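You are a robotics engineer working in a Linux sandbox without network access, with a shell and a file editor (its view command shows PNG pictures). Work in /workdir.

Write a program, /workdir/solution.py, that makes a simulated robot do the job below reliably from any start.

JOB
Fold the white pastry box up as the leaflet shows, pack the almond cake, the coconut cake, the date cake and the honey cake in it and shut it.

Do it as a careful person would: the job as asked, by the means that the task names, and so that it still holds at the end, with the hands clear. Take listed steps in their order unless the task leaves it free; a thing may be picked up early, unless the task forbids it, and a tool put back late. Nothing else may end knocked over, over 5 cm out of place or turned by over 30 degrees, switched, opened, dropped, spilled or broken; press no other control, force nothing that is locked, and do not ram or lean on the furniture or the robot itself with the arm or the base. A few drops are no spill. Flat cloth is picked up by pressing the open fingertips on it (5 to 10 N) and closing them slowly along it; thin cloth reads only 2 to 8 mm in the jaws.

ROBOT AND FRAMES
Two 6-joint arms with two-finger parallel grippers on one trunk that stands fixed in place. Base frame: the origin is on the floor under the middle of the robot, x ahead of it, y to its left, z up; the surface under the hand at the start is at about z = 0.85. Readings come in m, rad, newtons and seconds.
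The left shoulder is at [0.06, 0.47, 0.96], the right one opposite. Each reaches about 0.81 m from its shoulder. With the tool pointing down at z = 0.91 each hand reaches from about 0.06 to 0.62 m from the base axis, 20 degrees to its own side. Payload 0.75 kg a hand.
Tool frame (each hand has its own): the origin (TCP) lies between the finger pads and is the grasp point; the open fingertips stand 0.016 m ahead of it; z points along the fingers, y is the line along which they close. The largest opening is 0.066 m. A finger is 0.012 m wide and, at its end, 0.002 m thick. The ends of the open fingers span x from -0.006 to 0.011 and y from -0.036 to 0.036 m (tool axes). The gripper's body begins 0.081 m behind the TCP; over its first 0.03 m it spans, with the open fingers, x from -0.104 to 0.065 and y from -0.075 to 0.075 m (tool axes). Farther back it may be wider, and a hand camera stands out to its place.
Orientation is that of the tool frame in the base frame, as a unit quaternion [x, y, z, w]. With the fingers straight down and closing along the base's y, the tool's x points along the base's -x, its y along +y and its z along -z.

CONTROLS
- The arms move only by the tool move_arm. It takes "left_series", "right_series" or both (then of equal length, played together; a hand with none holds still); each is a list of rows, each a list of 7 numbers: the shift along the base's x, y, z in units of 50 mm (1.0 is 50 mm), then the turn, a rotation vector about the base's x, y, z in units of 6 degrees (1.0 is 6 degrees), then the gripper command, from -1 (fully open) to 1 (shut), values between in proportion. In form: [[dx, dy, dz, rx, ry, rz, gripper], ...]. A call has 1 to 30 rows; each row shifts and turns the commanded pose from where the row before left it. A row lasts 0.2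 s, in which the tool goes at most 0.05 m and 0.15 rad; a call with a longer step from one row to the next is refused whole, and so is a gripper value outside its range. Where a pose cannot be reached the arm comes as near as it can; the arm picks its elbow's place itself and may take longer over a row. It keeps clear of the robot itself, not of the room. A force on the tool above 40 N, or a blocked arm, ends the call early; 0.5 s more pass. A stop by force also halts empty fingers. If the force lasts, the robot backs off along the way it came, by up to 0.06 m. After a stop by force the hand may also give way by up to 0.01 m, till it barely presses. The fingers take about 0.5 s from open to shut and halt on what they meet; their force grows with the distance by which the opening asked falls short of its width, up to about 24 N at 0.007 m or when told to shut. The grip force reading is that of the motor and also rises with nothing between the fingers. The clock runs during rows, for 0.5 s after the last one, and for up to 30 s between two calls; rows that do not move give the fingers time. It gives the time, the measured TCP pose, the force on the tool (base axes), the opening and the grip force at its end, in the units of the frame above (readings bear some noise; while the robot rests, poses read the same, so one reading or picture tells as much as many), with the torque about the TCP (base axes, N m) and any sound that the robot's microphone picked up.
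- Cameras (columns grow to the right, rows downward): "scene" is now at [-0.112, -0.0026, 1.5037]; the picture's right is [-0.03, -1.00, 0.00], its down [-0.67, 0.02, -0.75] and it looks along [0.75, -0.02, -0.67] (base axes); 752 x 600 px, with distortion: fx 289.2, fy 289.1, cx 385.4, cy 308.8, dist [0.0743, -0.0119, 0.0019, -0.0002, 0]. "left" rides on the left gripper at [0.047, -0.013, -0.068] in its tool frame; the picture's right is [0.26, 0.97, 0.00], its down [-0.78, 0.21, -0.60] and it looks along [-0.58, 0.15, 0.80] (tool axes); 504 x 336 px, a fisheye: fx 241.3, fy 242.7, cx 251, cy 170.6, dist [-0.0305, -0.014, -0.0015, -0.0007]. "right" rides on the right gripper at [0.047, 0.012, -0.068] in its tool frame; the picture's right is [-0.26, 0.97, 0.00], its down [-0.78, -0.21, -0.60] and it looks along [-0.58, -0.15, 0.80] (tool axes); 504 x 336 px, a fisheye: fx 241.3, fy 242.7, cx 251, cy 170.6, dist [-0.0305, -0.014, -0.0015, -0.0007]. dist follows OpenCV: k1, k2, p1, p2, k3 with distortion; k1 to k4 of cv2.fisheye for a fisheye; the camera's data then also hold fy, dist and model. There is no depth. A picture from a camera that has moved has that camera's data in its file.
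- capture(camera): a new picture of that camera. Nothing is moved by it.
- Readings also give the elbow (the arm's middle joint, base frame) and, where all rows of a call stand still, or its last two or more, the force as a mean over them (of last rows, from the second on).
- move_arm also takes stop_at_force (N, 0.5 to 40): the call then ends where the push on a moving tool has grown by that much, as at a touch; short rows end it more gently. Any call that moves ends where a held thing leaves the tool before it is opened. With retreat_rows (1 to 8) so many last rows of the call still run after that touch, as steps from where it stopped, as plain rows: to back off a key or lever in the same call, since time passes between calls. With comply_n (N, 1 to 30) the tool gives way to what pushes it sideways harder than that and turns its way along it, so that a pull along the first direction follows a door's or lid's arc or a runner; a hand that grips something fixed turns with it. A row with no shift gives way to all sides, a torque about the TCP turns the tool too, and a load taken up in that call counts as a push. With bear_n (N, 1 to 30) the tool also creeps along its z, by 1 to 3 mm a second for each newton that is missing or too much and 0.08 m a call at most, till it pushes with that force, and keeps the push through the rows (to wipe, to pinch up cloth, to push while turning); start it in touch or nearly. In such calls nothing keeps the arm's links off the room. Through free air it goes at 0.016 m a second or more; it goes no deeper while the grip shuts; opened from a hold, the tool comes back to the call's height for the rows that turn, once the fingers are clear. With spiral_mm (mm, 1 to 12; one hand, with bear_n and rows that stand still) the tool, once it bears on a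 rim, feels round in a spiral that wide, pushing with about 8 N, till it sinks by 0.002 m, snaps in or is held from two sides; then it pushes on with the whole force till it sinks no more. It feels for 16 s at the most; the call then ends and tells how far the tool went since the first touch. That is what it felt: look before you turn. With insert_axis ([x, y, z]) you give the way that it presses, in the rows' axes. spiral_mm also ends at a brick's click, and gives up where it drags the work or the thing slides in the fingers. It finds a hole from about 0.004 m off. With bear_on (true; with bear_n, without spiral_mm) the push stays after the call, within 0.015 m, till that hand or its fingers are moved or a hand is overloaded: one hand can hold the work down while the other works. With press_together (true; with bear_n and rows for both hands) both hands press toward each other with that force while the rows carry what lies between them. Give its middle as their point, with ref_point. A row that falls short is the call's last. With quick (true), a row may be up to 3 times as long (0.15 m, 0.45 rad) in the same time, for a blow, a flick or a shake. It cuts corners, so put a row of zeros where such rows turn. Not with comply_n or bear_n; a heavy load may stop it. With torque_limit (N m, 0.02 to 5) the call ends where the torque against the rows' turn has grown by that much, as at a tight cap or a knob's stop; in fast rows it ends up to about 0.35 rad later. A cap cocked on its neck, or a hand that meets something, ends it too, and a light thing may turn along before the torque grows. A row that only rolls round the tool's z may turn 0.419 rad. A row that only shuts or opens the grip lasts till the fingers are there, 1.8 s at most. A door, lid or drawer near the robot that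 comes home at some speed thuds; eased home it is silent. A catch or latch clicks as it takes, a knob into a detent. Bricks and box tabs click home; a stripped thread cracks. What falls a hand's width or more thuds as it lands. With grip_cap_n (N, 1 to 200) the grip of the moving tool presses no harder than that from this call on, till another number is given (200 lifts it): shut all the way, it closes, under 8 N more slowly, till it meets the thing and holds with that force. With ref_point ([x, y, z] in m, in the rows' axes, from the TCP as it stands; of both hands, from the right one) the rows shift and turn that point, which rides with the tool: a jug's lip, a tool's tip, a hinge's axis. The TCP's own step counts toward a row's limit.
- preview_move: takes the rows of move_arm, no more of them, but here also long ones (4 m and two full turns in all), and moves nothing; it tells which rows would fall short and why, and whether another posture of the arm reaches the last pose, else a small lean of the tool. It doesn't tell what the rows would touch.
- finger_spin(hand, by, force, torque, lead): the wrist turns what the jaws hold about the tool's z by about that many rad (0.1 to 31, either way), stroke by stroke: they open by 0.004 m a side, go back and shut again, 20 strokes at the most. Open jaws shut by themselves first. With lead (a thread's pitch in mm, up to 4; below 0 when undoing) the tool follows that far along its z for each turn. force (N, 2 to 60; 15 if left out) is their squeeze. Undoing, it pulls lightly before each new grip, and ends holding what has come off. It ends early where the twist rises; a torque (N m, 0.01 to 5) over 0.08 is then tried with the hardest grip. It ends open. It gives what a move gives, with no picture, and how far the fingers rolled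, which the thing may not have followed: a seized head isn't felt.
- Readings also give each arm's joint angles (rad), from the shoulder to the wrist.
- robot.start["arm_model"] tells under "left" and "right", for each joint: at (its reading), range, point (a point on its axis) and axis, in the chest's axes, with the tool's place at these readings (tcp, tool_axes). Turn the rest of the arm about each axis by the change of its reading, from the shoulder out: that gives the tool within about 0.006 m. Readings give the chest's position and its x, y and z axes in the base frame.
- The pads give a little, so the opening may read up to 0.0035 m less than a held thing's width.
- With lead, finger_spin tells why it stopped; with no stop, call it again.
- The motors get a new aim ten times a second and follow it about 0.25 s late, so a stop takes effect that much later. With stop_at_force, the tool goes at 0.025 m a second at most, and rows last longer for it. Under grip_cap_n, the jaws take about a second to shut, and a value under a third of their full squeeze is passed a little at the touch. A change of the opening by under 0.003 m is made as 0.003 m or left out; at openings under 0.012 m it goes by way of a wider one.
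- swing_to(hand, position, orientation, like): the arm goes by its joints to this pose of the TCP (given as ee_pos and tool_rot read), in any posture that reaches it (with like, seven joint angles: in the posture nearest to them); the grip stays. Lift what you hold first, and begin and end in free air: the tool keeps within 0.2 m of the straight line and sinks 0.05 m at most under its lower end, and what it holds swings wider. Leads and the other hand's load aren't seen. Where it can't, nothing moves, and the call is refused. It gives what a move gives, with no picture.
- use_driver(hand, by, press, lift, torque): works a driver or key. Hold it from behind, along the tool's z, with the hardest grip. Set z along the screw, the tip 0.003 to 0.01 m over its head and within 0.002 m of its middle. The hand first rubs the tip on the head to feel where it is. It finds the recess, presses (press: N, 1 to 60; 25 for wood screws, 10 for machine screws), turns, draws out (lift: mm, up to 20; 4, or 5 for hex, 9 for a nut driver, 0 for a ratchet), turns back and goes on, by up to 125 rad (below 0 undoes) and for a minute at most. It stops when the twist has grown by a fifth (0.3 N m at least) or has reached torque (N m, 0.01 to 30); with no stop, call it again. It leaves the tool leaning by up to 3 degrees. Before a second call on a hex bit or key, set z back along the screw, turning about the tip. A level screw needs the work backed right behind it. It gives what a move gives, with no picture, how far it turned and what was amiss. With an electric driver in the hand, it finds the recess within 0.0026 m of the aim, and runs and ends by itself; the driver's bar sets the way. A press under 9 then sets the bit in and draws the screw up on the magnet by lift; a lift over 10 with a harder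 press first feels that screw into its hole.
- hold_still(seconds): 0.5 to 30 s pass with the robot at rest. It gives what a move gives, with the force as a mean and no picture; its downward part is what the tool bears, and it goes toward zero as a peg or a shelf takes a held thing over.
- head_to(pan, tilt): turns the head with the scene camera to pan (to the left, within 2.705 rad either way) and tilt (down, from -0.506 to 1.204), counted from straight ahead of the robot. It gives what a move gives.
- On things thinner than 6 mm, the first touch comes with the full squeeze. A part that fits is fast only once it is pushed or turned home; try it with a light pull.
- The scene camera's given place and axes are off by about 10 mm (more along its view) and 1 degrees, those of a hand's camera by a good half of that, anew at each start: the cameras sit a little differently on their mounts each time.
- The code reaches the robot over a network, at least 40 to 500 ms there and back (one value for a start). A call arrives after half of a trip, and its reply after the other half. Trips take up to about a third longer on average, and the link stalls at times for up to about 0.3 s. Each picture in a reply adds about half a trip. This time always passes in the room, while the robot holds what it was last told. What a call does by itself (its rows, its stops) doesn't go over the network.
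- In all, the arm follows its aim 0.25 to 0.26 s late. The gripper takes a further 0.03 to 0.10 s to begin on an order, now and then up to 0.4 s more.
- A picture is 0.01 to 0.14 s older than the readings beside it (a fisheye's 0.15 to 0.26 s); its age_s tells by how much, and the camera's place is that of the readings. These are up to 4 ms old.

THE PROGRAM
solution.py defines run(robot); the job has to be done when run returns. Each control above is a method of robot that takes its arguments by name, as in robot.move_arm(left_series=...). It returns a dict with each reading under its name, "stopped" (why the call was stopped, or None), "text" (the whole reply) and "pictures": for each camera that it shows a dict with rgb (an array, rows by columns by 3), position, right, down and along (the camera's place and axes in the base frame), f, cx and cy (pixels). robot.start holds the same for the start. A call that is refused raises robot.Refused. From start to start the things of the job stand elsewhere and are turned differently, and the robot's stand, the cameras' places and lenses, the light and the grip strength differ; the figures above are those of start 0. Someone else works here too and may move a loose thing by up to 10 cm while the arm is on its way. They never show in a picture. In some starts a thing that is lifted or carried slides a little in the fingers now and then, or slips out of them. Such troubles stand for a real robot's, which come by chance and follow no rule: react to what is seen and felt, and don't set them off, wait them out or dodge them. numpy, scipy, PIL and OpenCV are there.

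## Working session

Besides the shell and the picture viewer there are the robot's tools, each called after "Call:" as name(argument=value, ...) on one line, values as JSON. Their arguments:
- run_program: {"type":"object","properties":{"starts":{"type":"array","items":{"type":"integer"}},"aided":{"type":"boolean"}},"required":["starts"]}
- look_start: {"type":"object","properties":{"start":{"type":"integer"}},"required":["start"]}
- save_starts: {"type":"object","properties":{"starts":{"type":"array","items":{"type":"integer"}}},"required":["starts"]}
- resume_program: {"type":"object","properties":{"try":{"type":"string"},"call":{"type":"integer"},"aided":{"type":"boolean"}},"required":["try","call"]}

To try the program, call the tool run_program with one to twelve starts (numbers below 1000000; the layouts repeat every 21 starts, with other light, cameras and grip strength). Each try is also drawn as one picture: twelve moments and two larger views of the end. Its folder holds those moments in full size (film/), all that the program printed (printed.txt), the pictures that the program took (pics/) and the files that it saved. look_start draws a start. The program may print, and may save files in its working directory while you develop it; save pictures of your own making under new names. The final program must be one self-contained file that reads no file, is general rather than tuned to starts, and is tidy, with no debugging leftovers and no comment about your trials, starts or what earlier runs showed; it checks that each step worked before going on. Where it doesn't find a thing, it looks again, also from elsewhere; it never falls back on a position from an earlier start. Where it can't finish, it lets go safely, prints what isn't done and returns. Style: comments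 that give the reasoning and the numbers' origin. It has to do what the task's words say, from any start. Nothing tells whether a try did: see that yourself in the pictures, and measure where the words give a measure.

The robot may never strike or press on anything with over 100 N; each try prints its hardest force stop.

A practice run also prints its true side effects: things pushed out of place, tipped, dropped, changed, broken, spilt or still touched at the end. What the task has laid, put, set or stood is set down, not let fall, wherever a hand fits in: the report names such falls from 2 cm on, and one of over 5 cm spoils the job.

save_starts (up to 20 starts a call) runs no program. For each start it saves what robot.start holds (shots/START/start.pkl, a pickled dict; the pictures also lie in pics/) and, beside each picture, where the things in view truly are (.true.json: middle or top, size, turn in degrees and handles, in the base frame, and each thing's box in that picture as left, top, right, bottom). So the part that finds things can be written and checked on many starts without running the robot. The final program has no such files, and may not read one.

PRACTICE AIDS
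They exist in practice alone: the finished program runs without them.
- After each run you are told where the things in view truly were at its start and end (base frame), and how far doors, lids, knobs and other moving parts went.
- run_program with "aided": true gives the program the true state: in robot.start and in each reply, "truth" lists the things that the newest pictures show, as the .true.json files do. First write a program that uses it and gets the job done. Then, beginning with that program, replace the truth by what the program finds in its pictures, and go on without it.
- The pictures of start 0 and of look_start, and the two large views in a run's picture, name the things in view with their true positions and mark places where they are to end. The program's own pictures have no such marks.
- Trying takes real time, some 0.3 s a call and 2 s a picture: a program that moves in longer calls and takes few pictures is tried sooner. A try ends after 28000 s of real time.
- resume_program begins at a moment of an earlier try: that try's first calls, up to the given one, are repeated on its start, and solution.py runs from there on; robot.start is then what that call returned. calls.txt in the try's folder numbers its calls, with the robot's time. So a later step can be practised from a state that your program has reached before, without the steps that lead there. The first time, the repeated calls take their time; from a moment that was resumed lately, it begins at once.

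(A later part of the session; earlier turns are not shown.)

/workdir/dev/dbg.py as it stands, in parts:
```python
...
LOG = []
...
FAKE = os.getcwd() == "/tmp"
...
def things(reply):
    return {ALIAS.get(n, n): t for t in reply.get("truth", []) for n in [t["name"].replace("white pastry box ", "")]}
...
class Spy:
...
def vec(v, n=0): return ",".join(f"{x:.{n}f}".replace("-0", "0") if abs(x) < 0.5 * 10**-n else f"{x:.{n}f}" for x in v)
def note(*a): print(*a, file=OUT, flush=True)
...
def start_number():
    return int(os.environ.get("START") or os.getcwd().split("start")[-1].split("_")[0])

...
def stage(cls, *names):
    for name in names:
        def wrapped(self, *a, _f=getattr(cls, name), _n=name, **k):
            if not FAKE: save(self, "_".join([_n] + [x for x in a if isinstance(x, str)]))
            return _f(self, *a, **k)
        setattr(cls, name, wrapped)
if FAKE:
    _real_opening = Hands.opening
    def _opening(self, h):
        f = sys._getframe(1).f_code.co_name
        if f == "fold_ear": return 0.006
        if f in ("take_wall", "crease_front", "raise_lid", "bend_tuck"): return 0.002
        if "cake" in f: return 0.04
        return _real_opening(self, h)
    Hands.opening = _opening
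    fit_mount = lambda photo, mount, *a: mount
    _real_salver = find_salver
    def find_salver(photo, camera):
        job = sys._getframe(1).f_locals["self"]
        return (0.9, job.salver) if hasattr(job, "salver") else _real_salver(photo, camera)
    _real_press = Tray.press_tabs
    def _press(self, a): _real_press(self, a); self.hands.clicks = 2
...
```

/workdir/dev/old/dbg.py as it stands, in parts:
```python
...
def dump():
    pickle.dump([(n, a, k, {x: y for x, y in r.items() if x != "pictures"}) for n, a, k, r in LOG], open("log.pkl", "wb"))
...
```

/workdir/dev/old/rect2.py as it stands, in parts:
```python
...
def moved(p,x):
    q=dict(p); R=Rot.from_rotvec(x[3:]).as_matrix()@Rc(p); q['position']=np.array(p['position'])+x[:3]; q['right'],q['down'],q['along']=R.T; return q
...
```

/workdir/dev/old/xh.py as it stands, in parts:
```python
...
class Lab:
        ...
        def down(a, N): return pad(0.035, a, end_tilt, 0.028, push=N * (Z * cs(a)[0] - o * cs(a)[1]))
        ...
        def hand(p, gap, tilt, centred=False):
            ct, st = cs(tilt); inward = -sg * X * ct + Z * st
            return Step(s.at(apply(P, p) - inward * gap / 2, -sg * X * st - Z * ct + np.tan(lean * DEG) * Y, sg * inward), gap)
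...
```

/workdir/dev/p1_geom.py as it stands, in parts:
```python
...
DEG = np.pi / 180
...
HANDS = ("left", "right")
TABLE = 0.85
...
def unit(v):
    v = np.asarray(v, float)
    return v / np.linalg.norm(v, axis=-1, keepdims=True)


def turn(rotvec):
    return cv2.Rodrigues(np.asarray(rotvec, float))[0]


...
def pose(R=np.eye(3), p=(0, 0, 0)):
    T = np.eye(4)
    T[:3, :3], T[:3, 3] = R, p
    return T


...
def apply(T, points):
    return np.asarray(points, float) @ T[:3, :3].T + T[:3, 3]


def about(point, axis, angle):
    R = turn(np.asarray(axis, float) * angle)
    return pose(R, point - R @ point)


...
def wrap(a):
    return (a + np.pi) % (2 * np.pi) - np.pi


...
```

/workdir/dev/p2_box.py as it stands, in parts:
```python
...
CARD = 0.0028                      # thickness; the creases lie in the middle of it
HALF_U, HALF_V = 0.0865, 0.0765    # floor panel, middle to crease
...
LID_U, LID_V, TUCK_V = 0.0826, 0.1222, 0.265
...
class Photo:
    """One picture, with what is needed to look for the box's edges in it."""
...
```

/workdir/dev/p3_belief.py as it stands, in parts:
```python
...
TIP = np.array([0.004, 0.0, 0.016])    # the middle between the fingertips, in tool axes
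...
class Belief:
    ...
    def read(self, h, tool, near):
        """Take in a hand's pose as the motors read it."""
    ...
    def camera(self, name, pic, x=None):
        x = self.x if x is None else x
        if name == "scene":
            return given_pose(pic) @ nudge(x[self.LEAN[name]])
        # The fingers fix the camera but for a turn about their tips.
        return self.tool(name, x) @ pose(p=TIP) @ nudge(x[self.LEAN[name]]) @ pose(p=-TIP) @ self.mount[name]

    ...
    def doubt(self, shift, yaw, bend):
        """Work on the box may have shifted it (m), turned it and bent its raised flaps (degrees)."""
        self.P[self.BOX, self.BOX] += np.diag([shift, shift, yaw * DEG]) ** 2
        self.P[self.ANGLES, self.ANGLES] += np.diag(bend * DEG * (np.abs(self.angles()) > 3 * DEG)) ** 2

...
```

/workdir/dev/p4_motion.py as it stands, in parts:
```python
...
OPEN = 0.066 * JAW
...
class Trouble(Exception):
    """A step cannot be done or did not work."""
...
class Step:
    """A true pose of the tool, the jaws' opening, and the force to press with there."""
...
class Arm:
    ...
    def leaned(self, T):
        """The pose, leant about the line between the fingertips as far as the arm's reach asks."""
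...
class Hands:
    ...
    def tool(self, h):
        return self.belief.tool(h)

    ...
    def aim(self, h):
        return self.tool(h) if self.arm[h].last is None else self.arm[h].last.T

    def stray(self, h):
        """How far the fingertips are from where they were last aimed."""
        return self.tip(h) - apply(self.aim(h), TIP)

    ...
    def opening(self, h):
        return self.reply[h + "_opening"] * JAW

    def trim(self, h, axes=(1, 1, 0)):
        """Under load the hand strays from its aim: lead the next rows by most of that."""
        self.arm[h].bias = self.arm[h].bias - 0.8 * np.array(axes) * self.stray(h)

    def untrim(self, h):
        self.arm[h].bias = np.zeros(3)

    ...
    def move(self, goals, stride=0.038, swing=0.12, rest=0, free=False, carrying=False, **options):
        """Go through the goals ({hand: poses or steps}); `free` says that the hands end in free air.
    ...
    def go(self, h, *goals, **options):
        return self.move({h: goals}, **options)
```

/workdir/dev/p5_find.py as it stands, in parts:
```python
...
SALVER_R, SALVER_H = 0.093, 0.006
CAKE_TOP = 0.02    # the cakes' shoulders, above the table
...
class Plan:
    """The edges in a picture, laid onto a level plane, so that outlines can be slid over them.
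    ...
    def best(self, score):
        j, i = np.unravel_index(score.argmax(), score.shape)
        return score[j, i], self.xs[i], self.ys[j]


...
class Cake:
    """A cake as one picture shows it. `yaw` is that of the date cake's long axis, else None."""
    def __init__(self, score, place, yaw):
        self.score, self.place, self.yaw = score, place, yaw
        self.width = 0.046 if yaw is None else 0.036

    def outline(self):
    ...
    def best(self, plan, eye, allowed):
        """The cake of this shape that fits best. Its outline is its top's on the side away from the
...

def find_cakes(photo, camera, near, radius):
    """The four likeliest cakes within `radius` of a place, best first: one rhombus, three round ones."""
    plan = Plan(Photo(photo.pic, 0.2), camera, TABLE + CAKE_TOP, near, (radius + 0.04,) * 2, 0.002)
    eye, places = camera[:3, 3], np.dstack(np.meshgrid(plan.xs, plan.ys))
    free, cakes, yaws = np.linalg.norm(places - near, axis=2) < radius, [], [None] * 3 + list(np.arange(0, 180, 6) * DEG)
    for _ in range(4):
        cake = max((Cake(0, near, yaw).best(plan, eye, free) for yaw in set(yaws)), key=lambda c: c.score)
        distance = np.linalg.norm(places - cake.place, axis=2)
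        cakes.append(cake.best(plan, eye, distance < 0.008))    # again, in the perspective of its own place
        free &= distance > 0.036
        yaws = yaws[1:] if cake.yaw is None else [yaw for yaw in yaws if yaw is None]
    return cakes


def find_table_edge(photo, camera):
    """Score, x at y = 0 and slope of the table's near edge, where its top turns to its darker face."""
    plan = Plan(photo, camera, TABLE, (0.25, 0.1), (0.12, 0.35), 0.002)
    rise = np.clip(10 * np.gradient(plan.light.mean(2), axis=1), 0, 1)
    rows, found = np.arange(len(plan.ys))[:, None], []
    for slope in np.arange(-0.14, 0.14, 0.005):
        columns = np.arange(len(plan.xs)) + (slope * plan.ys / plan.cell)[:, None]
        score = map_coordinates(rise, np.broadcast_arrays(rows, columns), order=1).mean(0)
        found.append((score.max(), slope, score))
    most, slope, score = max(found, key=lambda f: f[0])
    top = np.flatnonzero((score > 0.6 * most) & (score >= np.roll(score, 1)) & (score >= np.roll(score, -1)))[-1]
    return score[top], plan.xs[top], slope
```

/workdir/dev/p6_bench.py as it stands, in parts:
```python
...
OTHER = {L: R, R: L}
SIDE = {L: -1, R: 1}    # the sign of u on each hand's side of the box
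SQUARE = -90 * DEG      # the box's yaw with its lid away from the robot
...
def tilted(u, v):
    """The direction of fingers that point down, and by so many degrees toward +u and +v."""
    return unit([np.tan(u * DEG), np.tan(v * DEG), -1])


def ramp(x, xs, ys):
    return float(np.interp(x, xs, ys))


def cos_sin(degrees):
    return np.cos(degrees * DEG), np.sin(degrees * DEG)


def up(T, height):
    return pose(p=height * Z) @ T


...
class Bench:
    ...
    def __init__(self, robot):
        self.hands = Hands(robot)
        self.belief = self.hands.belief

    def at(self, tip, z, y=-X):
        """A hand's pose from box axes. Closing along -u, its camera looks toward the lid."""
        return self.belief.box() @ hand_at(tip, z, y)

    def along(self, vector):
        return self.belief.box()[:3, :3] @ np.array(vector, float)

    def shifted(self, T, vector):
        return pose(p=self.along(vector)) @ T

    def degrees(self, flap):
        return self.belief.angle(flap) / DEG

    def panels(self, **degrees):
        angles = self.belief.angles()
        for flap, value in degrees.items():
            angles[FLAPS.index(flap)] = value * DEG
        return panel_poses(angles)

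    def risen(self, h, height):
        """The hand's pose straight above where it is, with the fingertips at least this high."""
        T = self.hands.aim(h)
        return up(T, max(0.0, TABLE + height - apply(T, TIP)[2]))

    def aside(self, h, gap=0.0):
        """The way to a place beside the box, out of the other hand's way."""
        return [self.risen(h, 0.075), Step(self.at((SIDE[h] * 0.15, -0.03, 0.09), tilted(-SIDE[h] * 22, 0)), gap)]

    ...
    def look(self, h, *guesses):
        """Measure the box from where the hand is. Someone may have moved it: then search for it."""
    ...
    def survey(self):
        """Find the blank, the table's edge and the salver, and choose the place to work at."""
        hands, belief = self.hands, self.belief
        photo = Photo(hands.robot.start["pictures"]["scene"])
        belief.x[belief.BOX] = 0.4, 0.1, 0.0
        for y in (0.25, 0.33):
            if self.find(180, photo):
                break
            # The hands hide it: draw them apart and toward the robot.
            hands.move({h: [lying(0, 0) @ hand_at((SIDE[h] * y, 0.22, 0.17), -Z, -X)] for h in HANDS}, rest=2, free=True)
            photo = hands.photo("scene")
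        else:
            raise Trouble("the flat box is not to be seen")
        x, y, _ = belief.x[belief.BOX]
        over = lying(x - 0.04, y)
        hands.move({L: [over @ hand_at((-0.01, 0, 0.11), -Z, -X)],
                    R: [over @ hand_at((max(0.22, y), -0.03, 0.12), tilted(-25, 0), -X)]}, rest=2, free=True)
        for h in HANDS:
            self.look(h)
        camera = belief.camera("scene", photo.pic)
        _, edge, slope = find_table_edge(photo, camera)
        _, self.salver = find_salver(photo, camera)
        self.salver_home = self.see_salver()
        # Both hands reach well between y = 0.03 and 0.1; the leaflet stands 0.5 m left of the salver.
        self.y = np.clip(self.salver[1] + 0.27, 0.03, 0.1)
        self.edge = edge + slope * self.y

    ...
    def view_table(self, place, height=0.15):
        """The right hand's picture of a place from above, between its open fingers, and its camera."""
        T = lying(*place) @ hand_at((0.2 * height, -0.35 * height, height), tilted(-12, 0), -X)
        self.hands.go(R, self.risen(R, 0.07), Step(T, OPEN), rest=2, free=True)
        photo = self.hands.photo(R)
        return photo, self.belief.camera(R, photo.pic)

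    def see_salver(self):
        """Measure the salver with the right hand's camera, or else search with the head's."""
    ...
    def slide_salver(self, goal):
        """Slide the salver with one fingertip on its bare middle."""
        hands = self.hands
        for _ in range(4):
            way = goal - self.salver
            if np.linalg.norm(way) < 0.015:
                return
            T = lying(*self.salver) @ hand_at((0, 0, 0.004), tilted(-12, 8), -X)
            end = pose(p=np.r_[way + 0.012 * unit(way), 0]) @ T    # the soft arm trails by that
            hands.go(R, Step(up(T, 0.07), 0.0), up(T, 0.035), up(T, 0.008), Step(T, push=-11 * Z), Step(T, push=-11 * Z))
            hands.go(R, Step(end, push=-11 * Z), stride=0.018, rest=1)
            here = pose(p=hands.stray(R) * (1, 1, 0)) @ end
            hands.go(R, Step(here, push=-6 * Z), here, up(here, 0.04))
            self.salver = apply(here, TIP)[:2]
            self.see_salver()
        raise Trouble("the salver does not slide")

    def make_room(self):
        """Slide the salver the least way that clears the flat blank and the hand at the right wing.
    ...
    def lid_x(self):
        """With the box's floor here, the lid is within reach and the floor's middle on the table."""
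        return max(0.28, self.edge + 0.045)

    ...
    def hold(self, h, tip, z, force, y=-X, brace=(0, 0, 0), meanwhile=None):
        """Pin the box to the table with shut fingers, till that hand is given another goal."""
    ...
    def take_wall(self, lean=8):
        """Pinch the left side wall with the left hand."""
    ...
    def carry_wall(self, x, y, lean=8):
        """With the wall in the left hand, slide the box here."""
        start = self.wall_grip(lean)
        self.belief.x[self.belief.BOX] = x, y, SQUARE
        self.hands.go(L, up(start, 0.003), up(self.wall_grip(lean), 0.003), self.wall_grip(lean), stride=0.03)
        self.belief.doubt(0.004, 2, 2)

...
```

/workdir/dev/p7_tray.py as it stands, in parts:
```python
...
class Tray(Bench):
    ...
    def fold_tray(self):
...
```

```bash
cd /workdir && python3 - <<'E'
p='dev/p6_bench.py'; s=open(p).read()
s=s.replace('''        for _ in range(4):
            *now, yaw = self.belief.x[self.belief.BOX]
            if np.linalg.norm(np.subtract(now, (x, y))) < within and abs(wrap(yaw - SQUARE)) < 5 * DEG:
''','''        for slack in (1, 1.4, 1.8, 2.2, 2.6):
            *now, yaw = self.belief.x[self.belief.BOX]
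            if np.linalg.norm(np.subtract(now, (x, y))) < slack * within and abs(wrap(yaw - SQUARE)) < slack * 5 * DEG:
''')
open(p,'w').write(s)
E
cat > dev/p8_lid.py <<'E'


# ---------------------------------------------------------------- the leaflet's steps 7 to 9

WING_V = 0.207    # the middle of a wing's straight edge


class Lid(Tray):
    """Folds the lid and shuts it."""

    def astride(self, u, near, far, lean, push=(0, 0, 0)):
        """The left hand's fingertips at two places (v, w) of the box's cross-section at u."""
        near, far = np.array([u, *near]), np.array([u, *far])
        line = unit(far - near)
        T = self.at((near + far) / 2, np.cross(line, X) + np.tan(lean * DEG) * X, line)
        return Step(T, np.linalg.norm(far - near), self.along(push))

    def hook(self, point, pitch, depth, gap, lean, push=(0, 0, 0)):
        """The left hand with its far finger behind `point`, the tip `depth` below it."""
        c, s = cos_sin(pitch)
        far = point[1:] + depth * np.array([s, -c])
        return self.astride(point[0], far - gap * np.array([c, s]), far, lean, push)

    def prop_lid(self):
        """Swing the tray up about the lid's crease while the lid is held flat. The lid then stands
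        off the table by 15 degrees, and a finger gets under each wing."""
        hands = self.hands

        def grip(angle):
            swung = about(np.array([0, LID_V, CARD / 2]), -X, angle * DEG)
            return self.at(apply(swung, (-HALF_U, -0.015, 0.026)), tilted(0, 14 - 0.55 * angle))

        self.take_wall(14)
        self.carry_wall(self.lid_x(), self.y, 14)
        self.hold(R, (0.025, 0.19, 0.004), tilted(-35, 14), 12)
        hands.go(L, *[Step(grip(a), push=1.5 * Z) for a in np.linspace(8, 57, 6)], rest=3)
        hands.go(L, *map(grip, (44, 32, 20)))
        hands.move({L: [*map(grip, (14, 7, 0, 0)), Step(grip(0), 0.035), grip(0), up(grip(0), 0.06)],
                    R: [up(hands.aim(R), rise) for rise in (0.012, 0.035, 0.08)]})
        self.belief.doubt(0.004, 2, 1)
        self.view_wing(L, {"lid": (15, 4)}, {"lid": (4, 4)})

    def view_wing(self, h, *guesses):
        hands, s = self.hands, SIDE[h]
        away = self.at((0.13, 0.14, 0.1), tilted(-30, 10)) if h == L else self.at((-0.1, 0.16, 0.1), tilted(22, 0))
        hands.move({h: [self.risen(h, 0.095), Step(self.at((s * 0.125, 0.115, 0.1), tilted(-s * 20, 5)), 0.05)],
                    OTHER[h]: [self.risen(OTHER[h], 0.1), Step(away, 0.0)]}, rest=2, free=True)
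        self.look(h, *guesses)

    def fold_wing(self, h):
        """A finger slips under the wing, the other hand pins the lid down, and the finger lays the wing
        flat on it for some seconds, so that it stays a little past upright and enters the box freely."""
        hands, s, wing = self.hands, SIDE[h], h + " wing"
        pad = self.pad((s * LID_U, WING_V), s * X, -s, 10 if h == R else 0)

        def sweep(a):
            return pad(ramp(a, (14, 38), (0.0225, 0.028)), a, ramp(a, (14, 38, 60, 80, 130), (48, 32, 24, 24, 36)),
                       ramp(a, (30, 110), (0.064, 0.028)), over=5)

        self.view_wing(h)
        for _ in range(4):
            if self.degrees("lid") < 8:
                self.prop_lid()
                self.view_wing(h)
            hands.go(h, pad(0.057, 0, 48, 0.064, 0.07), pad(0.057, 0, 48, 0.064, 0.008), rest=2, free=True)
            self.look(h)
            hands.go(h, pad(0.022, 0, 48, 0.064, 0.005))
            if h == L:
                self.hold(R, (0.012, 0.19, 0.004), tilted(-35, 16), 21, brace=-3 * X)
            else:
                self.hold(L, (-0.02, 0.195, 0.0035), tilted(18, 0), 21, brace=3 * X)
            hands.go(h, *map(sweep, (14, 14, 26, 38, 50, 62, 75, 90, 104, 118, 132)), rest=1, stride=0.05, swing=0.15)
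            hands.go(h, *[pad(0.0284, a, 36, 0.028, over=f) for a, f in ((148, 7), (158, 10), (164, 13), (170, 16))], rest=14)
            hands.go(h, pad(0.0284, 150, 36, 0.028), pad(0.0284, 125, 36, 0.028), pad(0.0324, 100, 36, 0.028),
                     pad(0.072, 75, 36, 0.028))
            hands.move({OTHER[h]: [up(hands.aim(OTHER[h]), rise) for rise in (0.02, 0.07)], h: [up(hands.aim(h), 0.03)]})
            self.belief.doubt(0.005, 2.5, 2)
            self.view_wing(h, {wing: (96, 6)}, {wing: (4, 6)}, {wing: (55, 20)})
            if self.degrees(wing) > 84:
                return
        raise Trouble(f"the lid's {wing} does not fold")

    def view_lid(self, *guesses):
        """Look at the raised lid from the left."""
        self.hands.go(L, self.risen(L, 0.13), Step(self.at((-0.13, 0.0, 0.15), tilted(14, 10)), OPEN), rest=2, free=True)
        self.look(L, *guesses)

    def raise_lid(self):
        """Raise the back wall and the lid by the left wing, with the right hand on the floor."""
        hands = self.hands

        def grip(back):
            place = apply(self.panels(back=back)["left wing"], (-LID_U - 0.023, 0.205, 0))
            return self.at(place, tilted(0, ramp(back, (0, 91), (5, 48))))

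        for _ in range(3):
            start = self.degrees("back")
            hands.go(L, self.risen(L, 0.1), Step(up(grip(start), 0.06), 0.035), up(grip(start), 0.03), rest=2, free=True)
            self.look(L)
            self.pin_floor()
            hands.go(L, grip(start), Step(grip(start), 0.0), rest=2)
            if hands.opening(L) > 0.001:
                hands.go(L, *map(grip, np.linspace(start + 9, 93, 10)), rest=2)
                hands.go(L, *map(grip, (80, 65, 50)))
                start = 50
            hands.go(L, Step(grip(start), 0.035), grip(start), self.shifted(grip(start), (-0.02, -0.045, 0.05)))
            self.belief.doubt(0.004, 2, 2)
            self.view_lid({"back": (33, 7), "lid": (22, 5)}, {"back": (3, 5), "lid": (15, 4)})
            if self.degrees("back") > 20:
                return
        raise Trouble("the back wall and the lid do not rise")

    def pin_floor(self):
        """The right hand holds the floor, turned round so that its bulky side is away from the lid."""
        if R not in self.hands.holding:
            self.hands.go(R, self.risen(R, 0.1), Step(self.at((0.08, 0.03, 0.11), tilted(-35, 10), -Y), 0.0),
                          self.at((0.03, 0, 0.11), tilted(-32, 12), X))
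            self.hold(R, (0, -0.015, 0.004), tilted(-32, 12), 14, X)

    def bend_tuck(self):
        """Pull the lid upright, take the tuck between the jaws and bend it as the lid goes back down."""
        hands, u = self.hands, -0.05

        def rise(back, depth=0.025):
            both = back + self.degrees("lid")
            edge = apply(self.panels(back=back)["tuck"], (u, 0.302, 0))
            return self.hook(edge, ramp(both, (75, 110), (0, 16)), depth, ramp(both, (60, 105), (OPEN, 0.02)),
                             ramp(both, (60, 105), (15, 0)))

        def fork(back, tuck, gap=0.0, lead=0):
            place = apply(self.panels(back=back, tuck=tuck)["tuck"], (u, TUCK_V + 0.009, 0))
            line = np.r_[0, cos_sin(back + self.degrees("lid") + tuck + lead - 90)]
            return Step(self.at(place, np.cross(line, X), line), gap)

        for _ in range(3):
            back, tuck = self.degrees("back"), self.degrees("tuck")
            hands.go(L, self.shifted(rise(back - 5, -0.04).T, (-0.05, -0.03, 0.02)), rise(back - 5, -0.04), rise(back - 5),
                     *map(rise, np.linspace(back, 90, 6)), rest=1)
            hands.go(L, fork(89, tuck, 0.015), fork(89, tuck), rest=1)
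            if hands.opening(L) > 0.001:
                hands.go(L, *[fork(89 - 76 * t, tuck + (118 - tuck) * t, lead=6 * min(1, 3 * t))
                              for t in np.linspace(0.1, 1, 10)], rest=2)
                hands.go(L, fork(23, 90), fork(35, 62), fork(35, 62, 0.03), fork(35, 62, 0.05))
            else:
                hands.go(L, fork(89, tuck, 0.05))
            hands.go(L, up(hands.aim(L), 0.06), self.shifted(hands.aim(L), (-0.09, -0.06, 0.05)))
            self.belief.doubt(0.004, 2, 1)
            self.view_lid({"back": (28, 6), "lid": (21, 4), "tuck": (65, 7)}, {"back": (33, 8), "lid": (22, 5), "tuck": (5, 10)})
            if self.degrees("tuck") > 40:
                return
        raise Trouble("the lid's tuck does not fold")

    def fold_lid(self):
        hands = self.hands
        self.prop_lid()
        for h in HANDS:
            self.fold_wing(h)
        self.raise_lid()
        self.bend_tuck()
        hands.go(R, up(hands.aim(R), 0.02), up(hands.aim(R), 0.09), self.at((0.1, -0.01, 0.11), tilted(-28, 5), -Y),
                 *self.aside(R)[1:])

    def lower_lid(self):
        """Pull the lid forward and down, squeeze its tuck inward and enter it behind the front wall.
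        The right hand stops the box from sliding: first at its front, then at its back."""
        hands, u, lean = self.hands, -0.02, 18
        back, lid, tuck = map(self.degrees, ("back", "lid", "tuck"))

        def on_lid(back, lid, behind):
            return apply(self.panels(back=back, lid=lid)["lid"], (u, TUCK_V - behind, -CARD / 2))

        def pull(back, lid, push=(0, 0, 0), pitch=0, depth=0.026):
            if back + lid < 90:
                return self.hook(on_lid(back, lid, 0), 0, depth, OPEN, lean, push)
            return self.hook(on_lid(back, lid, 0.026), pitch, 0, OPEN, lean, push)

        def squeeze(lid, tuck, force, clear=0.0):
            near = apply(self.panels(back=90, lid=lid, tuck=tuck)["tuck"], (u, TUCK_V + 0.022, -CARD / 2))
            return self.astride(u, near[1:] - (clear, 0), on_lid(90, lid, 0.028)[1:], lean, (0, force, -1.5))

        front = self.at((0.02, -0.083, 0.02), tilted(-38, 26))
        behind = self.at((0.03, 0.089, 0.022), tilted(-40, -6))
        above = self.shifted(pull(back - 6, lid).T, (0, 0, 0.075))
        hands.move({R: [Step(self.shifted(front, (0.02, -0.03, 0.07)), 0.0), self.shifted(front, (0, -0.015, 0)), front],
                    L: [self.shifted(above, (-0.1, -0.05, 0)), Step(above, OPEN), pull(back - 6, lid)]})
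        hands.go(L, *[pull(a, lid) for a in np.linspace(back, 91, 8)],
                 *[pull(92, a, (0, -1, -1)) for a in np.linspace(min(lid + 7, 58), 60, 6)], rest=1)
        hands.go(R, self.shifted(front, (0, -0.02, 0)), self.at((0.13, -0.1, 0.05), tilted(-35, 10)),
                 self.at((0.13, 0.12, 0.05), tilted(-40, -6)), self.shifted(behind, (0, 0.025, 0.005)), behind)
        hands.go(L, pull(90, 63, -Z, 6), squeeze(65, tuck, 0, 0.012), squeeze(66, tuck, 0), rest=1)
        hands.move({L: [squeeze(67, 80, 3), squeeze(68, 95, 4.5), squeeze(70, 106, 5)],
                    R: [Step(behind, push=self.along(-4.5 * Y))]}, rest=2)
        hands.go(L, squeeze(73, 106, 5), squeeze(76, 104, 5), squeeze(80, 102, 4.5), rest=2)
        # Both hands ease off together, or the one that is left would shove the box away.
        hands.move({L: [squeeze(81, 100, 0), squeeze(81, 100, 0)], R: [behind, self.shifted(behind, (0, 0.015, 0))]})
        far = on_lid(90, 81, 0.028)
        hands.move({L: [self.hook(far, 30, 0, 0.045, lean), self.hook(far, 20, -0.004, 0.056, lean),
                        self.hook(far, 14, -0.04, OPEN, lean)],
                    R: [self.shifted(behind, (0, 0.025, 0)), self.shifted(behind, (0.12, 0.025, 0.07))]})
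        self.belief.doubt(0.007, 3, 1)

    def view_shut(self, *guesses):
        """Look at the lid from the front left. Gives the angle by which it is ajar."""
        self.hands.go(L, self.risen(L, 0.11), Step(self.at((-0.1, -0.12, 0.11), tilted(14, 10)), OPEN), rest=2, free=True)
        self.look(L, *guesses)
        return 180 - self.degrees("back") - self.degrees("lid")

    def press_lid(self, force):
        """Press the lid home just behind its front edge, drawing it forward a little."""
        def spot(lid):
            return self.at(apply(self.panels(back=89, lid=lid)["lid"], (-0.01, TUCK_V - 0.018, -CARD)), tilted(20, 0))

        start = min(self.degrees("back") + self.degrees("lid") - 92, 86)
        self.hands.go(L, Step(up(spot(start), 0.035), 0.0), up(spot(start), 0.006),
                      *[Step(spot(a), push=-5 * Z) for a in np.linspace(start, 91, 4)],
                      Step(spot(91), push=self.along((0, -2, -force))), rest=6)
        self.hands.go(L, Step(spot(91), push=-4 * Z), up(spot(91), 0.005), up(spot(91), 0.05))
        self.belief.doubt(0.004, 2, 1)

    def shut(self):
        def entered(lid, sd):
            return {"back": (87, 2.5), "lid": (lid, sd), "tuck": (91, 2)}

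        sprung = {"back": (45, 12), "lid": (45, 12), "tuck": (68, 8)}
        for _ in range(3):
            self.view_lid()
            self.lower_lid()
            ajar = self.view_shut(entered(81, 4), sprung)
            for force in (12, 18, 24):
                if ajar > 22:
                    break
                self.press_lid(force)
                ajar = self.view_shut(entered(91, 3), entered(81, 4), sprung)
                if ajar < 3.5:
                    return
            if ajar <= 22:
                break
        raise Trouble("the lid does not stay shut")
E
```

```text
(no output)
```

```bash
cd /workdir && python3 - <<'E'
p='dev/p5_find.py'; s=open(p).read()
a=s.index("def find_cakes"); b=s.index("def find_table_edge")
s=s[:a]+'''def find_cake(photo, camera, near, radius, kinds, allowed=None):
    """The likeliest cake of these kinds ("round", "date") within `radius` of a place.
    `allowed` tells for an array of places where it may be."""
    plan = Plan(Photo(photo.pic, 0.2), camera, TABLE + CAKE_TOP, near, (radius + 0.04,) * 2, 0.002)
    eye, places = camera[:3, 3], np.dstack(np.meshgrid(plan.xs, plan.ys))
    free = (np.linalg.norm(places - near, axis=2) < radius) & (allowed(places) if allowed else True)
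    yaws = [None] * ("round" in kinds) + list(np.arange(0, 180, 5) * DEG) * ("date" in kinds)
    cake = max((Cake(0, near, yaw).best(plan, eye, free) for yaw in yaws), key=lambda c: c.score)
    # Once more, in the perspective of its own place.
    return cake.best(plan, eye, free & (np.linalg.norm(places - cake.place, axis=2) < 0.008))


'''+s[b:]
s=s.replace('''        self.width = 0.046 if yaw is None else 0.036
''','''        self.kind, self.width = ("round", 0.046) if yaw is None else ("date", 0.036)
''')
open(p,'w').write(s)
p='dev/p6_bench.py'; s=open(p).read()
s=s.replace("        self.salver_home = self.see_salver()\n","        self.see_salver()\n")
s=s.replace('''        self.belief = self.hands.belief

    def at(''','''        self.belief = self.hands.belief
        self.slid = np.zeros(2)    # how far the salver has been slid from its place

    def at(''')
s=s.replace('''            self.salver = apply(here, TIP)[:2]
            self.see_salver()
''','''            start, self.salver = self.salver, apply(here, TIP)[:2]
            self.slid = self.slid + self.see_salver() - start
''')
open(p,'w').write(s)
E
cat > dev/p9_job.py <<'E'


# ---------------------------------------------------------------- the cakes, and the whole job

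# A zigzag leaves room for the fingers before and behind each cake, and for the wings and the tuck.
SLOTS = np.array([(-0.042, -0.02), (-0.014, 0.024), (0.014, -0.02), (0.042, 0.024)])
CAKE_SEEN = 0.42    # a cake scores 0.45 to 0.9, the salver's glare and engraving under 0.35
GRIP_HEIGHT = 0.008    # the fingertips above a cake's foot, which clears the salver's rim


def clearance(box, start, end):
    """The gap between the shut box, standing square at `box`, and the salver on a straight way."""
    way = np.linspace(start, end, 20)
    return np.linalg.norm(np.maximum(np.abs(way - box) - (HALF_V, HALF_U) - CARD, 0), axis=1).min() - SALVER_R


class Job(Lid):
    """Packs the cakes and tidies up."""

    def __init__(self, robot):
        super().__init__(robot)
        self.wanted = ["round"] * 3 + ["date"]    # almond, coconut and honey cake are round
        self.packed = np.zeros((0, 2))            # the cakes' places, in box axes

    def in_box_axes(self, places):
        B = self.belief.box()
        return (places - B[:2, 3]) @ B[:2, :2]

    def outside(self, places):
        return (np.abs(self.in_box_axes(places)) > (HALF_U, HALF_V)).any(-1)

    def distance_to_packed(self, spots):
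        return np.linalg.norm(spots[..., None, :] - self.packed, axis=-1).min(-1, initial=1.0)

    def free_slot(self):
        """The next slot; if a fallen cake is in the way of all, the roomiest place."""
        free = SLOTS[self.distance_to_packed(SLOTS) > 0.048]
        spots = np.mgrid[-0.046:0.047:0.004, -0.022:0.027:0.004].reshape(2, -1).T
        return free[0] if len(free) else spots[self.distance_to_packed(spots).argmax()]

    def loose_cake(self):
        """A cake that is still to be packed, looked for on the salver and then all round it."""
        for shift, radius in (((0, 0), 0.1), ((0, 0), 0.19), ((0, 0.1), 0.15), ((0.08, -0.04), 0.15), ((-0.08, -0.04), 0.15)):
            place = self.salver + shift
            cake = find_cake(*self.view_table(place, 0.04 + radius), place, radius, self.wanted, self.outside)
            if cake.score > CAKE_SEEN:
                return cake
        raise Trouble("a cake is not to be seen")

    def take_cake(self, cake, put):
        """Grip a cake so that it will stand level when the hand is turned as in `put`."""
        hands = self.hands

        def grip(cake):
            spin = 0 if cake.yaw is None else wrap(2 * (cake.yaw - np.arctan2(put[1, 1], put[0, 1])) + np.pi) / 2
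            turned = turn(spin * Z) @ put[:3, :3]
            return pose(turned, np.r_[cake.place, TABLE + 0.004 + GRIP_HEIGHT] - turned @ TIP)

        # A last look from the posture of the grip takes out the arm's errors, and shows if it was moved.
        T = grip(cake)
        hands.go(R, Step(up(T @ pose(p=-0.05 * Z), 0.015), OPEN), rest=2, free=True)
        photo = hands.photo(R)
        seen = find_cake(photo, self.belief.camera(R, photo.pic), cake.place, 0.018, [cake.kind])
        if seen.score < 0.75 * CAKE_SEEN:
            return False
        if cake.yaw is not None:
            seen.yaw = cake.yaw
        T = grip(seen)
        hands.go(R, Step(up(T, 0.03), cake.width + 0.018), up(T, 0.012), T, rest=1)
        hands.go(R, Step(T, 0.0), rest=5, grip_cap_n=3.5)    # cake keeps a dent from 7 N on
        if self.holds(cake):
            return True
        hands.go(R, Step(T, OPEN), T, up(T, 0.06))
        return False

    def holds(self, cake):
        return cake.width - 0.014 < self.hands.opening(R) < cake.width + 0.008

    def put_cake(self, cake, put):
        """Carry the cake over the wall and stand it on the floor. Tells whether it stayed in the hand."""
        hands, T = self.hands, self.hands.aim(R)
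        put = up(put, hands.stray(R)[2])
        for way in ([up(T, 0.02), up(T, 0.066), up(put, 0.068), up(put, 0.025)], [up(put, 0.008), put]):
            stopped = hands.go(R, *way, rest=1, carrying=True)
            if not self.holds(cake):
                break
            if stopped:
                hands.go(R, way[-1], rest=1)
            hands.trim(R)
        held = self.holds(cake)
        hands.go(R, Step(hands.aim(R), max(hands.opening(R) + 0.011, cake.width + 0.005)), rest=1)
        hands.go(R, up(hands.aim(R), 0.02), self.risen(R, 0.085))
        hands.untrim(R)
        return held

    def fell_in(self, cake):
        """Where in the box a cake that slipped has come to lie, or None."""
        def allowed(places):
            return ~self.outside(places) & (self.distance_to_packed(self.in_box_axes(places)) > 0.025)

        middle = self.belief.box()[:2, 3]
        found = find_cake(*self.view_table(middle, 0.15), middle, 0.1, [cake.kind], allowed)
        return self.in_box_axes(found.place) if found.score > CAKE_SEEN else None

    def pack(self):
        hands = self.hands
        box = np.array([self.edge + 0.11, self.y])
        while box[1] < 0.13 and clearance(box, self.salver, self.salver - self.slid) < 0:
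            box[1] += 0.005    # leave room for the salver to go back
        self.place(*box)
        hands.go(L, self.risen(L, 0.1), Step(self.at((-0.19, -0.06, 0.12), tilted(20, 5)), OPEN), rest=2, free=True)
        self.see_salver()
        for _ in range(10):
            cake = self.loose_cake()
            self.belief.doubt(0.002, 1, 1)
            self.look(L)
            slot = self.free_slot()
            put = hands.arm[R].leaned(self.at((*slot, CARD + GRIP_HEIGHT), tilted(-27, 0), -Y))
            if not self.take_cake(cake, put):
                continue
            place = slot if self.put_cake(cake, put) else self.fell_in(cake)
            if place is not None:
                self.packed = np.vstack([self.packed, place])
                self.wanted.remove(cake.kind)
            if not self.wanted:
                hands.go(R, Step(self.at((0.1, -0.05, 0.11), tilted(-25, 10)), 0.0), grip_cap_n=200)
                return
        raise Trouble("a cake does not stay in the fingers")

    def return_salver(self):
        """Undo the slide that made room, as far as the box allows."""
        if np.linalg.norm(self.slid) > 0.02:
            goal = self.see_salver() - self.slid
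            while clearance(self.belief.box()[:2, 3], self.salver, goal) < 0.004 and goal[1] > self.salver[1]:
                goal[1] -= 0.003
            self.slide_salver(goal)

    def let_go(self):
        """Ease off, open the jaws and take both hands up and away."""
        hands = self.hands
        hands.move({h: [Step(hands.tool(h), min(OPEN, hands.opening(h) + 0.012)), hands.tool(h), up(hands.tool(h), 0.05),
                        self.risen(h, 0.2)] for h in HANDS}, grip_cap_n=200)


def run(robot):
    job = Job(robot)
    steps = [("find the box and the salver", job.survey), ("make room on the table", job.make_room),
             ("fold the tray", job.fold_tray), ("fold the lid", job.fold_lid), ("pack the cakes", job.pack),
             ("shut the box", job.shut), ("slide the salver back", job.return_salver), ("take the hands away", job.let_go)]
    for k, (_, step) in enumerate(steps):
        try:
            step()
        except (Trouble, robot.Refused) as reason:
            print(f"Stopped: {reason}. Not done: {'; '.join(name for name, _ in steps[k:])}.")
            with contextlib.suppress(Trouble, robot.Refused):
                job.let_go()
            return
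    print("The box is folded, packed and shut.")
E
head -20 dev/p1_geom.py; cat dev/mk.sh dev/dry.sh dev/fake.py
```

```text
import re

import cv2
import numpy as np
from scipy.ndimage import gaussian_filter1d, map_coordinates
from scipy.spatial.transform import Rotation

DEG = np.pi / 180
X, Y, Z = np.eye(3)
HANDS = ("left", "right")
TABLE = 0.85


# ---------------------------------------------------------------- rigid motions

def unit(v):
    v = np.asarray(v, float)
    return v / np.linalg.norm(v, axis=-1, keepdims=True)


#!/bin/bash
cd /workdir; cat dev/p[0-9]_*.py dev/dbg.py "$@" > solution.py; python3 -m py_compile solution.py; date
#!/bin/bash
# dry.sh layout...
for k in "$@"; do echo "-- $k"; START=$k python3 /workdir/dev/fake.py $k 2>&1 | grep -v '^ *[~^]*$' | grep -v "^  File.*\(fake\|in move\|in go\|in joints\|in run\|play\|in line\|in leaned\|wrapped\)" | grep -v "^    " | cut -c1-250 | tail -${N:-16}; done
"""Dry run: an ideal robot without physics, to catch crashes, reach errors and hands that meet.
usage: [START=k] [FROM=runs/dir:call] [SET='left side=73,...'] [BOX=x,y,yaw] fake.py [layout]"""
import sys,runpy,pickle,json,copy,os,numpy as np
from scipy.spatial.transform import Rotation as Rot
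sys.path.insert(0,'/workdir/dev'); import clear
class Fake:
    class Refused(Exception): pass
    def __init__(s,n):
        s.start=pickle.load(open(f'/workdir/shots/{n}/start.pkl','rb')); s.start['truth']=json.load(open(f'/workdir/shots/{n}/pics/000_scene.true.json'))['things']
        s.first=s.start; s.n=0
        s.g=runpy.run_path('/workdir/solution.py'); s.ch={h:s.g['Chain'](s.start['arm_model'][h],np.array(s.start['chest position'])) for h in('left','right')}
        if os.environ.get('FROM'):
            d,c=os.environ['FROM'].split(':'); log=pickle.load(open(f'/workdir/{d}/log.pkl','rb')); r=dict(s.start); s.n=int(c)
            for k,a,kw,x in log:
                if k<=int(c): r.update(x)
            s.start=r
        s.r=dict(s.start); s.cmd={}
        for h in s.ch:
            q=np.array(s.r[h+'_joint angles'])[[0,1,3,4,5,6]]; s.cmd[h]=s.ch[h].forward(q+s.ch[h].sag(q))[0]
            s.r[h+'_ft_force']=s.r[h+'_mean force']=[0,0,20]
    def move_arm(s,**kw):
        s.r=dict(s.r); s.n+=1; tracks={}; lim={}
        for h in('left','right'):
            rows=kw.get(h+'_series') or []
            assert len(rows)<=30
            p=s.cmd[h][:3,3]; R=Rot.from_matrix(s.cmd[h][:3,:3]); q=np.array(s.r[h+'_joint angles'])[[0,1,3,4,5,6]]
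            tracks[h]=[(s.g['read_pose'](s.r,h),s.r[h+'_opening'])]
            if not rows: continue
            m=9; q5=9; jump=0
            for r in rows:
                assert np.linalg.norm(r[:3])<=1 and np.linalg.norm(r[3:6])*np.radians(6)<=.15 and -1<=r[6]<=1,r
                p=p+np.array(r[:3])*.05; R=Rot.from_rotvec(np.radians(6)*np.array(r[3:6]))*R; q0=q; s.cmd[h]=s.g['pose'](R.as_matrix(),p); q,e=s.ch[h].solve(s.cmd[h],q); q=q-s.ch[h].sag(q); T=s.ch[h].forward(q)[0]
                tracks[h].append((T,(1-r[6])*.033)); m=min(m,np.abs(q[:,None]-s.ch[h].range).min()); q5=min(q5,abs(q[4])); jump=max(jump,np.abs(q-q0).max())
            lim[h]=(m,q5,jump)
            s.r[h+'_ee_pos']=list(T[:3,3]); s.r[h+'_tool_rot']=list(Rot.from_matrix(T[:3,:3]).as_quat()); s.r[h+'_joint angles']=list(np.insert(q,2,0)); s.r[h+'_opening']=(1-rows[-1][6])*.033; n=len(rows)
        warn=''.join(f' {h} limit {np.degrees(m):.0f} q5 {np.degrees(q5):.0f} jump {np.degrees(j):.0f}' for h,(m,q5,j) in lim.items() if m<.1 or q5<.2 or j>.45)
        if warn: print('call',s.n,warn)
        s.r['truth']=copy.deepcopy(s.r['truth'])
        for t in s.r['truth']:
            if os.environ.get('BOX') and s.r['time']>8 and t['name']=='white pastry box': x,y,a=map(float,os.environ['BOX'].split(',')); t['centre']=[x,y,.851]; t['yaw']=a
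            for item in filter(None,os.environ.get('SET','').split(',')):
                k,v=item.split('=')
                if t['name'].endswith(k) and 'now' in t: t['now']=float(v)
        s.r['time']+=n*.2+.8; s.r['text']=''
        return s.r
    def capture(s,camera):
        r=dict(s.r); p=dict(s.first['pictures'][camera]); s.n+=1
        if camera!='scene':
            g=s.g; C=g['read_pose'](r,camera)@g['inverse'](g['read_pose'](s.first,camera))@g['given_pose'](p); p['position']=C[:3,3]; p['right'],p['down'],p['along']=C[:3,:3].T
        p['rgb']=p['rgb']*0+128
        return {'pictures':{camera:p},'text':'','stopped':None,'truth':r['truth']}
    def hold_still(s,seconds): s.n+=1; s.r['time']+=seconds; return s.r
    def preview_move(s,**k): s.n+=1; return s.r
    def head_to(s,**k): s.n+=1; return s.r
if __name__=='__main__':
    os.chdir('/tmp'); sys.path.insert(0,'/workdir'); 
    f=Fake(int(sys.argv[1]) if len(sys.argv)>1 else 0); runpy.run_path('/workdir/solution.py')['run'](f); print('end: call',f.n,'time',round(f.r['time']))
```

```bash
cd /workdir && sed -i 's/^import re$/import contextlib\nimport re/' dev/p1_geom.py && python3 - <<'E'
p='dev/p9_job.py'; s=open(p).read()
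a=s.index("        def grip(cake):"); b=s.index("    def holds(")
s=s[:a]+'''        spin = 0 if cake.yaw is None else wrap(2 * (cake.yaw - np.arctan2(put[1, 1], put[0, 1])) + np.pi) / 2

        def grip(place, spin):
            turned = turn(spin * Z) @ put[:3, :3]
            return pose(turned, np.r_[place, TABLE + 0.004 + GRIP_HEIGHT] - turned @ TIP)

        # A last look from the posture of the grip takes out the arm's errors, and shows if it was moved.
        above = up(grip(cake.place, 0), 0.09)
        hands.go(R, Step(above, OPEN), up(grip(cake.place, spin) @ pose(p=-0.05 * Z), 0.015), rest=2, free=True)
        photo = hands.photo(R)
        seen = find_cake(photo, self.belief.camera(R, photo.pic), cake.place, 0.018, [cake.kind])
        if seen.score > 0.75 * CAKE_SEEN:
            T = grip(seen.place, spin)
            hands.go(R, Step(up(T, 0.03), cake.width + 0.018), up(T, 0.012), T, rest=1)
            hands.go(R, Step(T, 0.0), rest=5, grip_cap_n=3.5)    # cake keeps a dent from 7 N on
            if self.holds(cake):
                return True
            hands.go(R, Step(T, OPEN), T, up(T, 0.06))
        hands.go(R, above)
        return False

'''+s[b:]
s=s.replace('''        hands = self.hands

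        spin''','''        hands = self.hands
        spin''')
s=s.replace('''        hands.go(R, up(hands.aim(R), 0.02), self.risen(R, 0.085))
''','''        hands.go(R, up(hands.aim(R), 0.02), self.risen(R, 0.085), up(put, 0.08))
''')
open(p,'w').write(s)
p='dev/dbg.py'; s=open(p).read()
s=s.replace('''        if "cake" in f: return 0.04''','''        if f == "holds": return 0.04''')
s=s.replace('''    def find_salver(photo, camera):
        job = sys._getframe(1).f_locals["self"]
        return (0.9, job.salver) if hasattr(job, "salver") else _real_salver(photo, camera)
''','''    def find_salver(photo, camera, *a):
        job = sys._getframe(1).f_locals["self"]
        return (0.9, job.salver) if hasattr(job, "salver") else _real_salver(photo, camera)
    def find_cake(photo, camera, near, radius, kinds, allowed=None):
        job = sys._getframe(1).f_locals["self"]
        if radius < 0.03: return Cake(0.9, near, None)
        t = things(job.hands.robot.start); c = t[("almond", "coconut", "honey", "date")[4 - len(kinds)] + " cake"]
        return Cake(0.9, job.salver + np.array(c["centre"][:2]) - t["cake salver"]["centre"][:2], None if len(kinds) > 1 else float(os.environ.get("YAW", c["yaw"])) * DEG)
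''')
s=s.replace('''def run(robot):
    robot = Spy(robot)''','''if not FAKE:
    _find_cake, _find_salver = find_cake, find_salver
    def nearest(place, word):
        c = [(np.linalg.norm(place - t["centre"][:2]), n, t) for n, t in (things(LOG[-1][3]) if LOG else {}).items() if n.endswith(word)]
        if not c: return vec(place * 1000)
        _, n, t = min(c, key=lambda v: v[0]); return f"{n[:4]} err {vec((place - t['centre'][:2]) * 1000)}" + (f" yaw {t['yaw']}" if n[:4] == "date" else "")
    def find_cake(photo, camera, *a):
        c = _find_cake(photo, camera, *a); pickle.dump((camera, a[:3]), open(f"cake_{LOG[-1][0]}.pkl", "wb"))
        note(f"  ({LOG[-1][0]}) cake {c.score:.2f} {'' if c.yaw is None else round(c.yaw / DEG)} {nearest(c.place, ' cake')}"); return c
    def find_salver(photo, camera, *a):
        s, p = _find_salver(photo, camera, *a); note(f"  salver {s:.2f} {nearest(p, 'salver')}"); return s, p
def run(robot):
    robot = Spy(robot)''')
open(p,'w').write(s)
E
cat > dev/w2.py <<'E'

stage(Job, "raise_side", "fold_ears", "crease_front", "roll_front", "fold_lid", "fold_wing", "raise_lid", "bend_tuck", "pack", "shut", "return_salver")
def work(robot):
    job = Job(robot)
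    try:
        job.survey(); note("salver", vec(job.salver * 1000), "edge", round(job.edge * 1000), "y", round(job.y * 1000))
        job.make_room(); job.fold_tray(); job.fold_lid(); job.pack(); job.shut(); job.return_salver(); note("DONE"); print("DONE")
    finally:
        job.let_go(); job.hands.photo("scene")
E
dev/mk.sh dev/w2.py; LEANS=1 N=22 dev/dry.sh 0 4 3 2
```

```text
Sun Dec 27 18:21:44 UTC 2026
-- 0
call 37 fold_ear:1293: row 14/17 hands 14 mm L bar R bar
call 38 fold_ear:1296: row 3/5 hands 19 mm L bar R bar
call 39 fold_ear:1293: row 16/19 hands 15 mm L bar R bar
call 40 fold_ear:1296: row 3/5 hands 14 mm L bar R bar
call 142 fold_wing:1545: row 4/4 hands 19 mm L bar R bar
call 152 raise_lid:1575: row 10/10 hands 19 mm L bar R bar
call 159 bend_tuck:1613: row 10/10 hands 20 mm L motor R bar
DONE
{'hold r': 38, 'crease_front l': 44, 'roll_front r': 58, 'view_wing r': 40, 'fold_wing l': 48, 'fold_wing r': 49, 'raise_lid l': 48, 'bend_tuck l': 69, 'lower_lid r': 43, 'let_go r': 40}
end: call 238 time 446
-- 4
call 50 fold_ear:1293: row 14/17 hands 14 mm L bar R bar
call 51 fold_ear:1296: row 3/5 hands 19 mm L bar R bar
call 52 fold_ear:1293: row 16/19 hands 15 mm L bar R bar
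call 53 fold_ear:1296: row 3/5 hands 14 mm L bar R bar
call 155 fold_wing:1545: row 4/4 hands 19 mm L bar R bar
call 165 raise_lid:1575: row 10/10 hands 19 mm L bar R bar
call 172 bend_tuck:1613: row 10/10 hands 20 mm L motor R bar
{'hold r': 38, 'crease_front l': 44, 'roll_front r': 58, 'view_wing r': 40, 'fold_wing l': 48, 'fold_wing r': 49, 'raise_lid l': 48, 'bend_tuck l': 69}
Traceback (most recent call last):
  File "/workdir/solution.py", line 2026, in work
  File "/workdir/solution.py", line 1822, in pack
  File "/workdir/solution.py", line 1755, in loose_cake
  File "/workdir/solution.py", line 1996, in find_cake
KeyError: 'cake salver'
-- 3
call 47 fold_ear:1293: row 14/17 hands 14 mm L bar R bar
call 48 fold_ear:1296: row 3/5 hands 19 mm L bar R bar
call 49 fold_ear:1293: row 16/19 hands 15 mm L bar R bar
call 50 fold_ear:1296: row 3/5 hands 14 mm L bar R bar
call 152 fold_wing:1545: row 4/4 hands 18 mm L bar R bar
call 162 raise_lid:1575: row 10/10 hands 19 mm L bar R bar
call 169 bend_tuck:1613: row 10/10 hands 20 mm L motor R bar
{'hold r': 42, 'crease_front l': 44, 'roll_front r': 58, 'prop_lid r': 40, 'view_wing r': 44, 'fold_wing l': 48, 'fold_wing r': 49, 'raise_lid l': 48, 'bend_tuck l': 69}
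Traceback (most recent call last):
  File "/workdir/solution.py", line 2026, in work
  File "/workdir/solution.py", line 1822, in pack
  File "/workdir/solution.py", line 1755, in loose_cake
  File "/workdir/solution.py", line 1996, in find_cake
KeyError: 'cake salver'
-- 2
call 47 fold_ear:1293: row 14/17 hands 14 mm L bar R bar
call 48 fold_ear:1296: row 3/5 hands 19 mm L bar R bar
call 49 fold_ear:1293: row 16/19 hands 15 mm L bar R bar
call 50 fold_ear:1296: row 3/5 hands 14 mm L bar R bar
call 146 fold_wing:1545: row 4/4 hands 19 mm L bar R bar
call 156 raise_lid:1575: row 10/10 hands 19 mm L bar R bar
call 163 bend_tuck:1613: row 10/10 hands 20 mm L motor R bar
{'crease_front l': 44, 'roll_front r': 58, 'fold_wing l': 48, 'fold_wing r': 49, 'raise_lid l': 48, 'bend_tuck l': 69}
Traceback (most recent call last):
  File "/workdir/solution.py", line 2026, in work
  File "/workdir/solution.py", line 1822, in pack
  File "/workdir/solution.py", line 1755, in loose_cake
  File "/workdir/solution.py", line 1996, in find_cake
KeyError: 'cake salver'
```

```bash
cd /workdir && python3 - <<'E'
p='dev/dbg.py'; s=open(p).read()
a=s.index('        t = things(job.hands.robot.start); c = t['); b=s.index('    _real_press')
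s=s[:a]+'''        yaw = float(os.environ.get("YAW", 37 * start_number())); a = (yaw + 90 * len(kinds)) * DEG
        return Cake(0.9, job.salver + 0.059 * np.array([np.cos(a), np.sin(a)]), None if len(kinds) > 1 else yaw * DEG)
'''+s[b:]
open(p,'w').write(s)
E
dev/mk.sh dev/w2.py; (N=30 dev/dry.sh 1 2 3 4 5 6 7 8 9 10 > /tmp/d1 &  N=30 dev/dry.sh 11 12 13 14 15 16 17 18 19 20 > /tmp/d2; wait); cat /tmp/d1 /tmp/d2 | grep -v "hands 1[3-9] mm\|hands 20 mm\|^DONE" | tr '\n' ' ' | sed 's/-- /\n/g'
```

```text
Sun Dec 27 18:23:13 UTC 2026

1 call 222  right limit 51 q5 11 jump 21 call 224  right limit 26 q5 11 jump 29 end: call 238 time 451 
2 call 228  right limit 28 q5 11 jump 28 end: call 249 time 465 
3 end: call 255 time 476 
4 end: call 258 time 485 
5 end: call 238 time 450 
6 end: call 252 time 469 
7 end: call 258 time 482 
8 end: call 251 time 467 
9 end: call 241 time 458 
10 end: call 258 time 479 
11 end: call 258 time 479 
12 end: call 232 time 438 
13 call 218  right limit 28 q5 11 jump 28 end: call 232 time 440 
14 end: call 258 time 479 
15 end: call 255 time 474 
16 end: call 255 time 479 
17 end: call 261 time 487 
18 end: call 258 time 477 
19 end: call 261 time 490 
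20 end: call 252 time 477 
```

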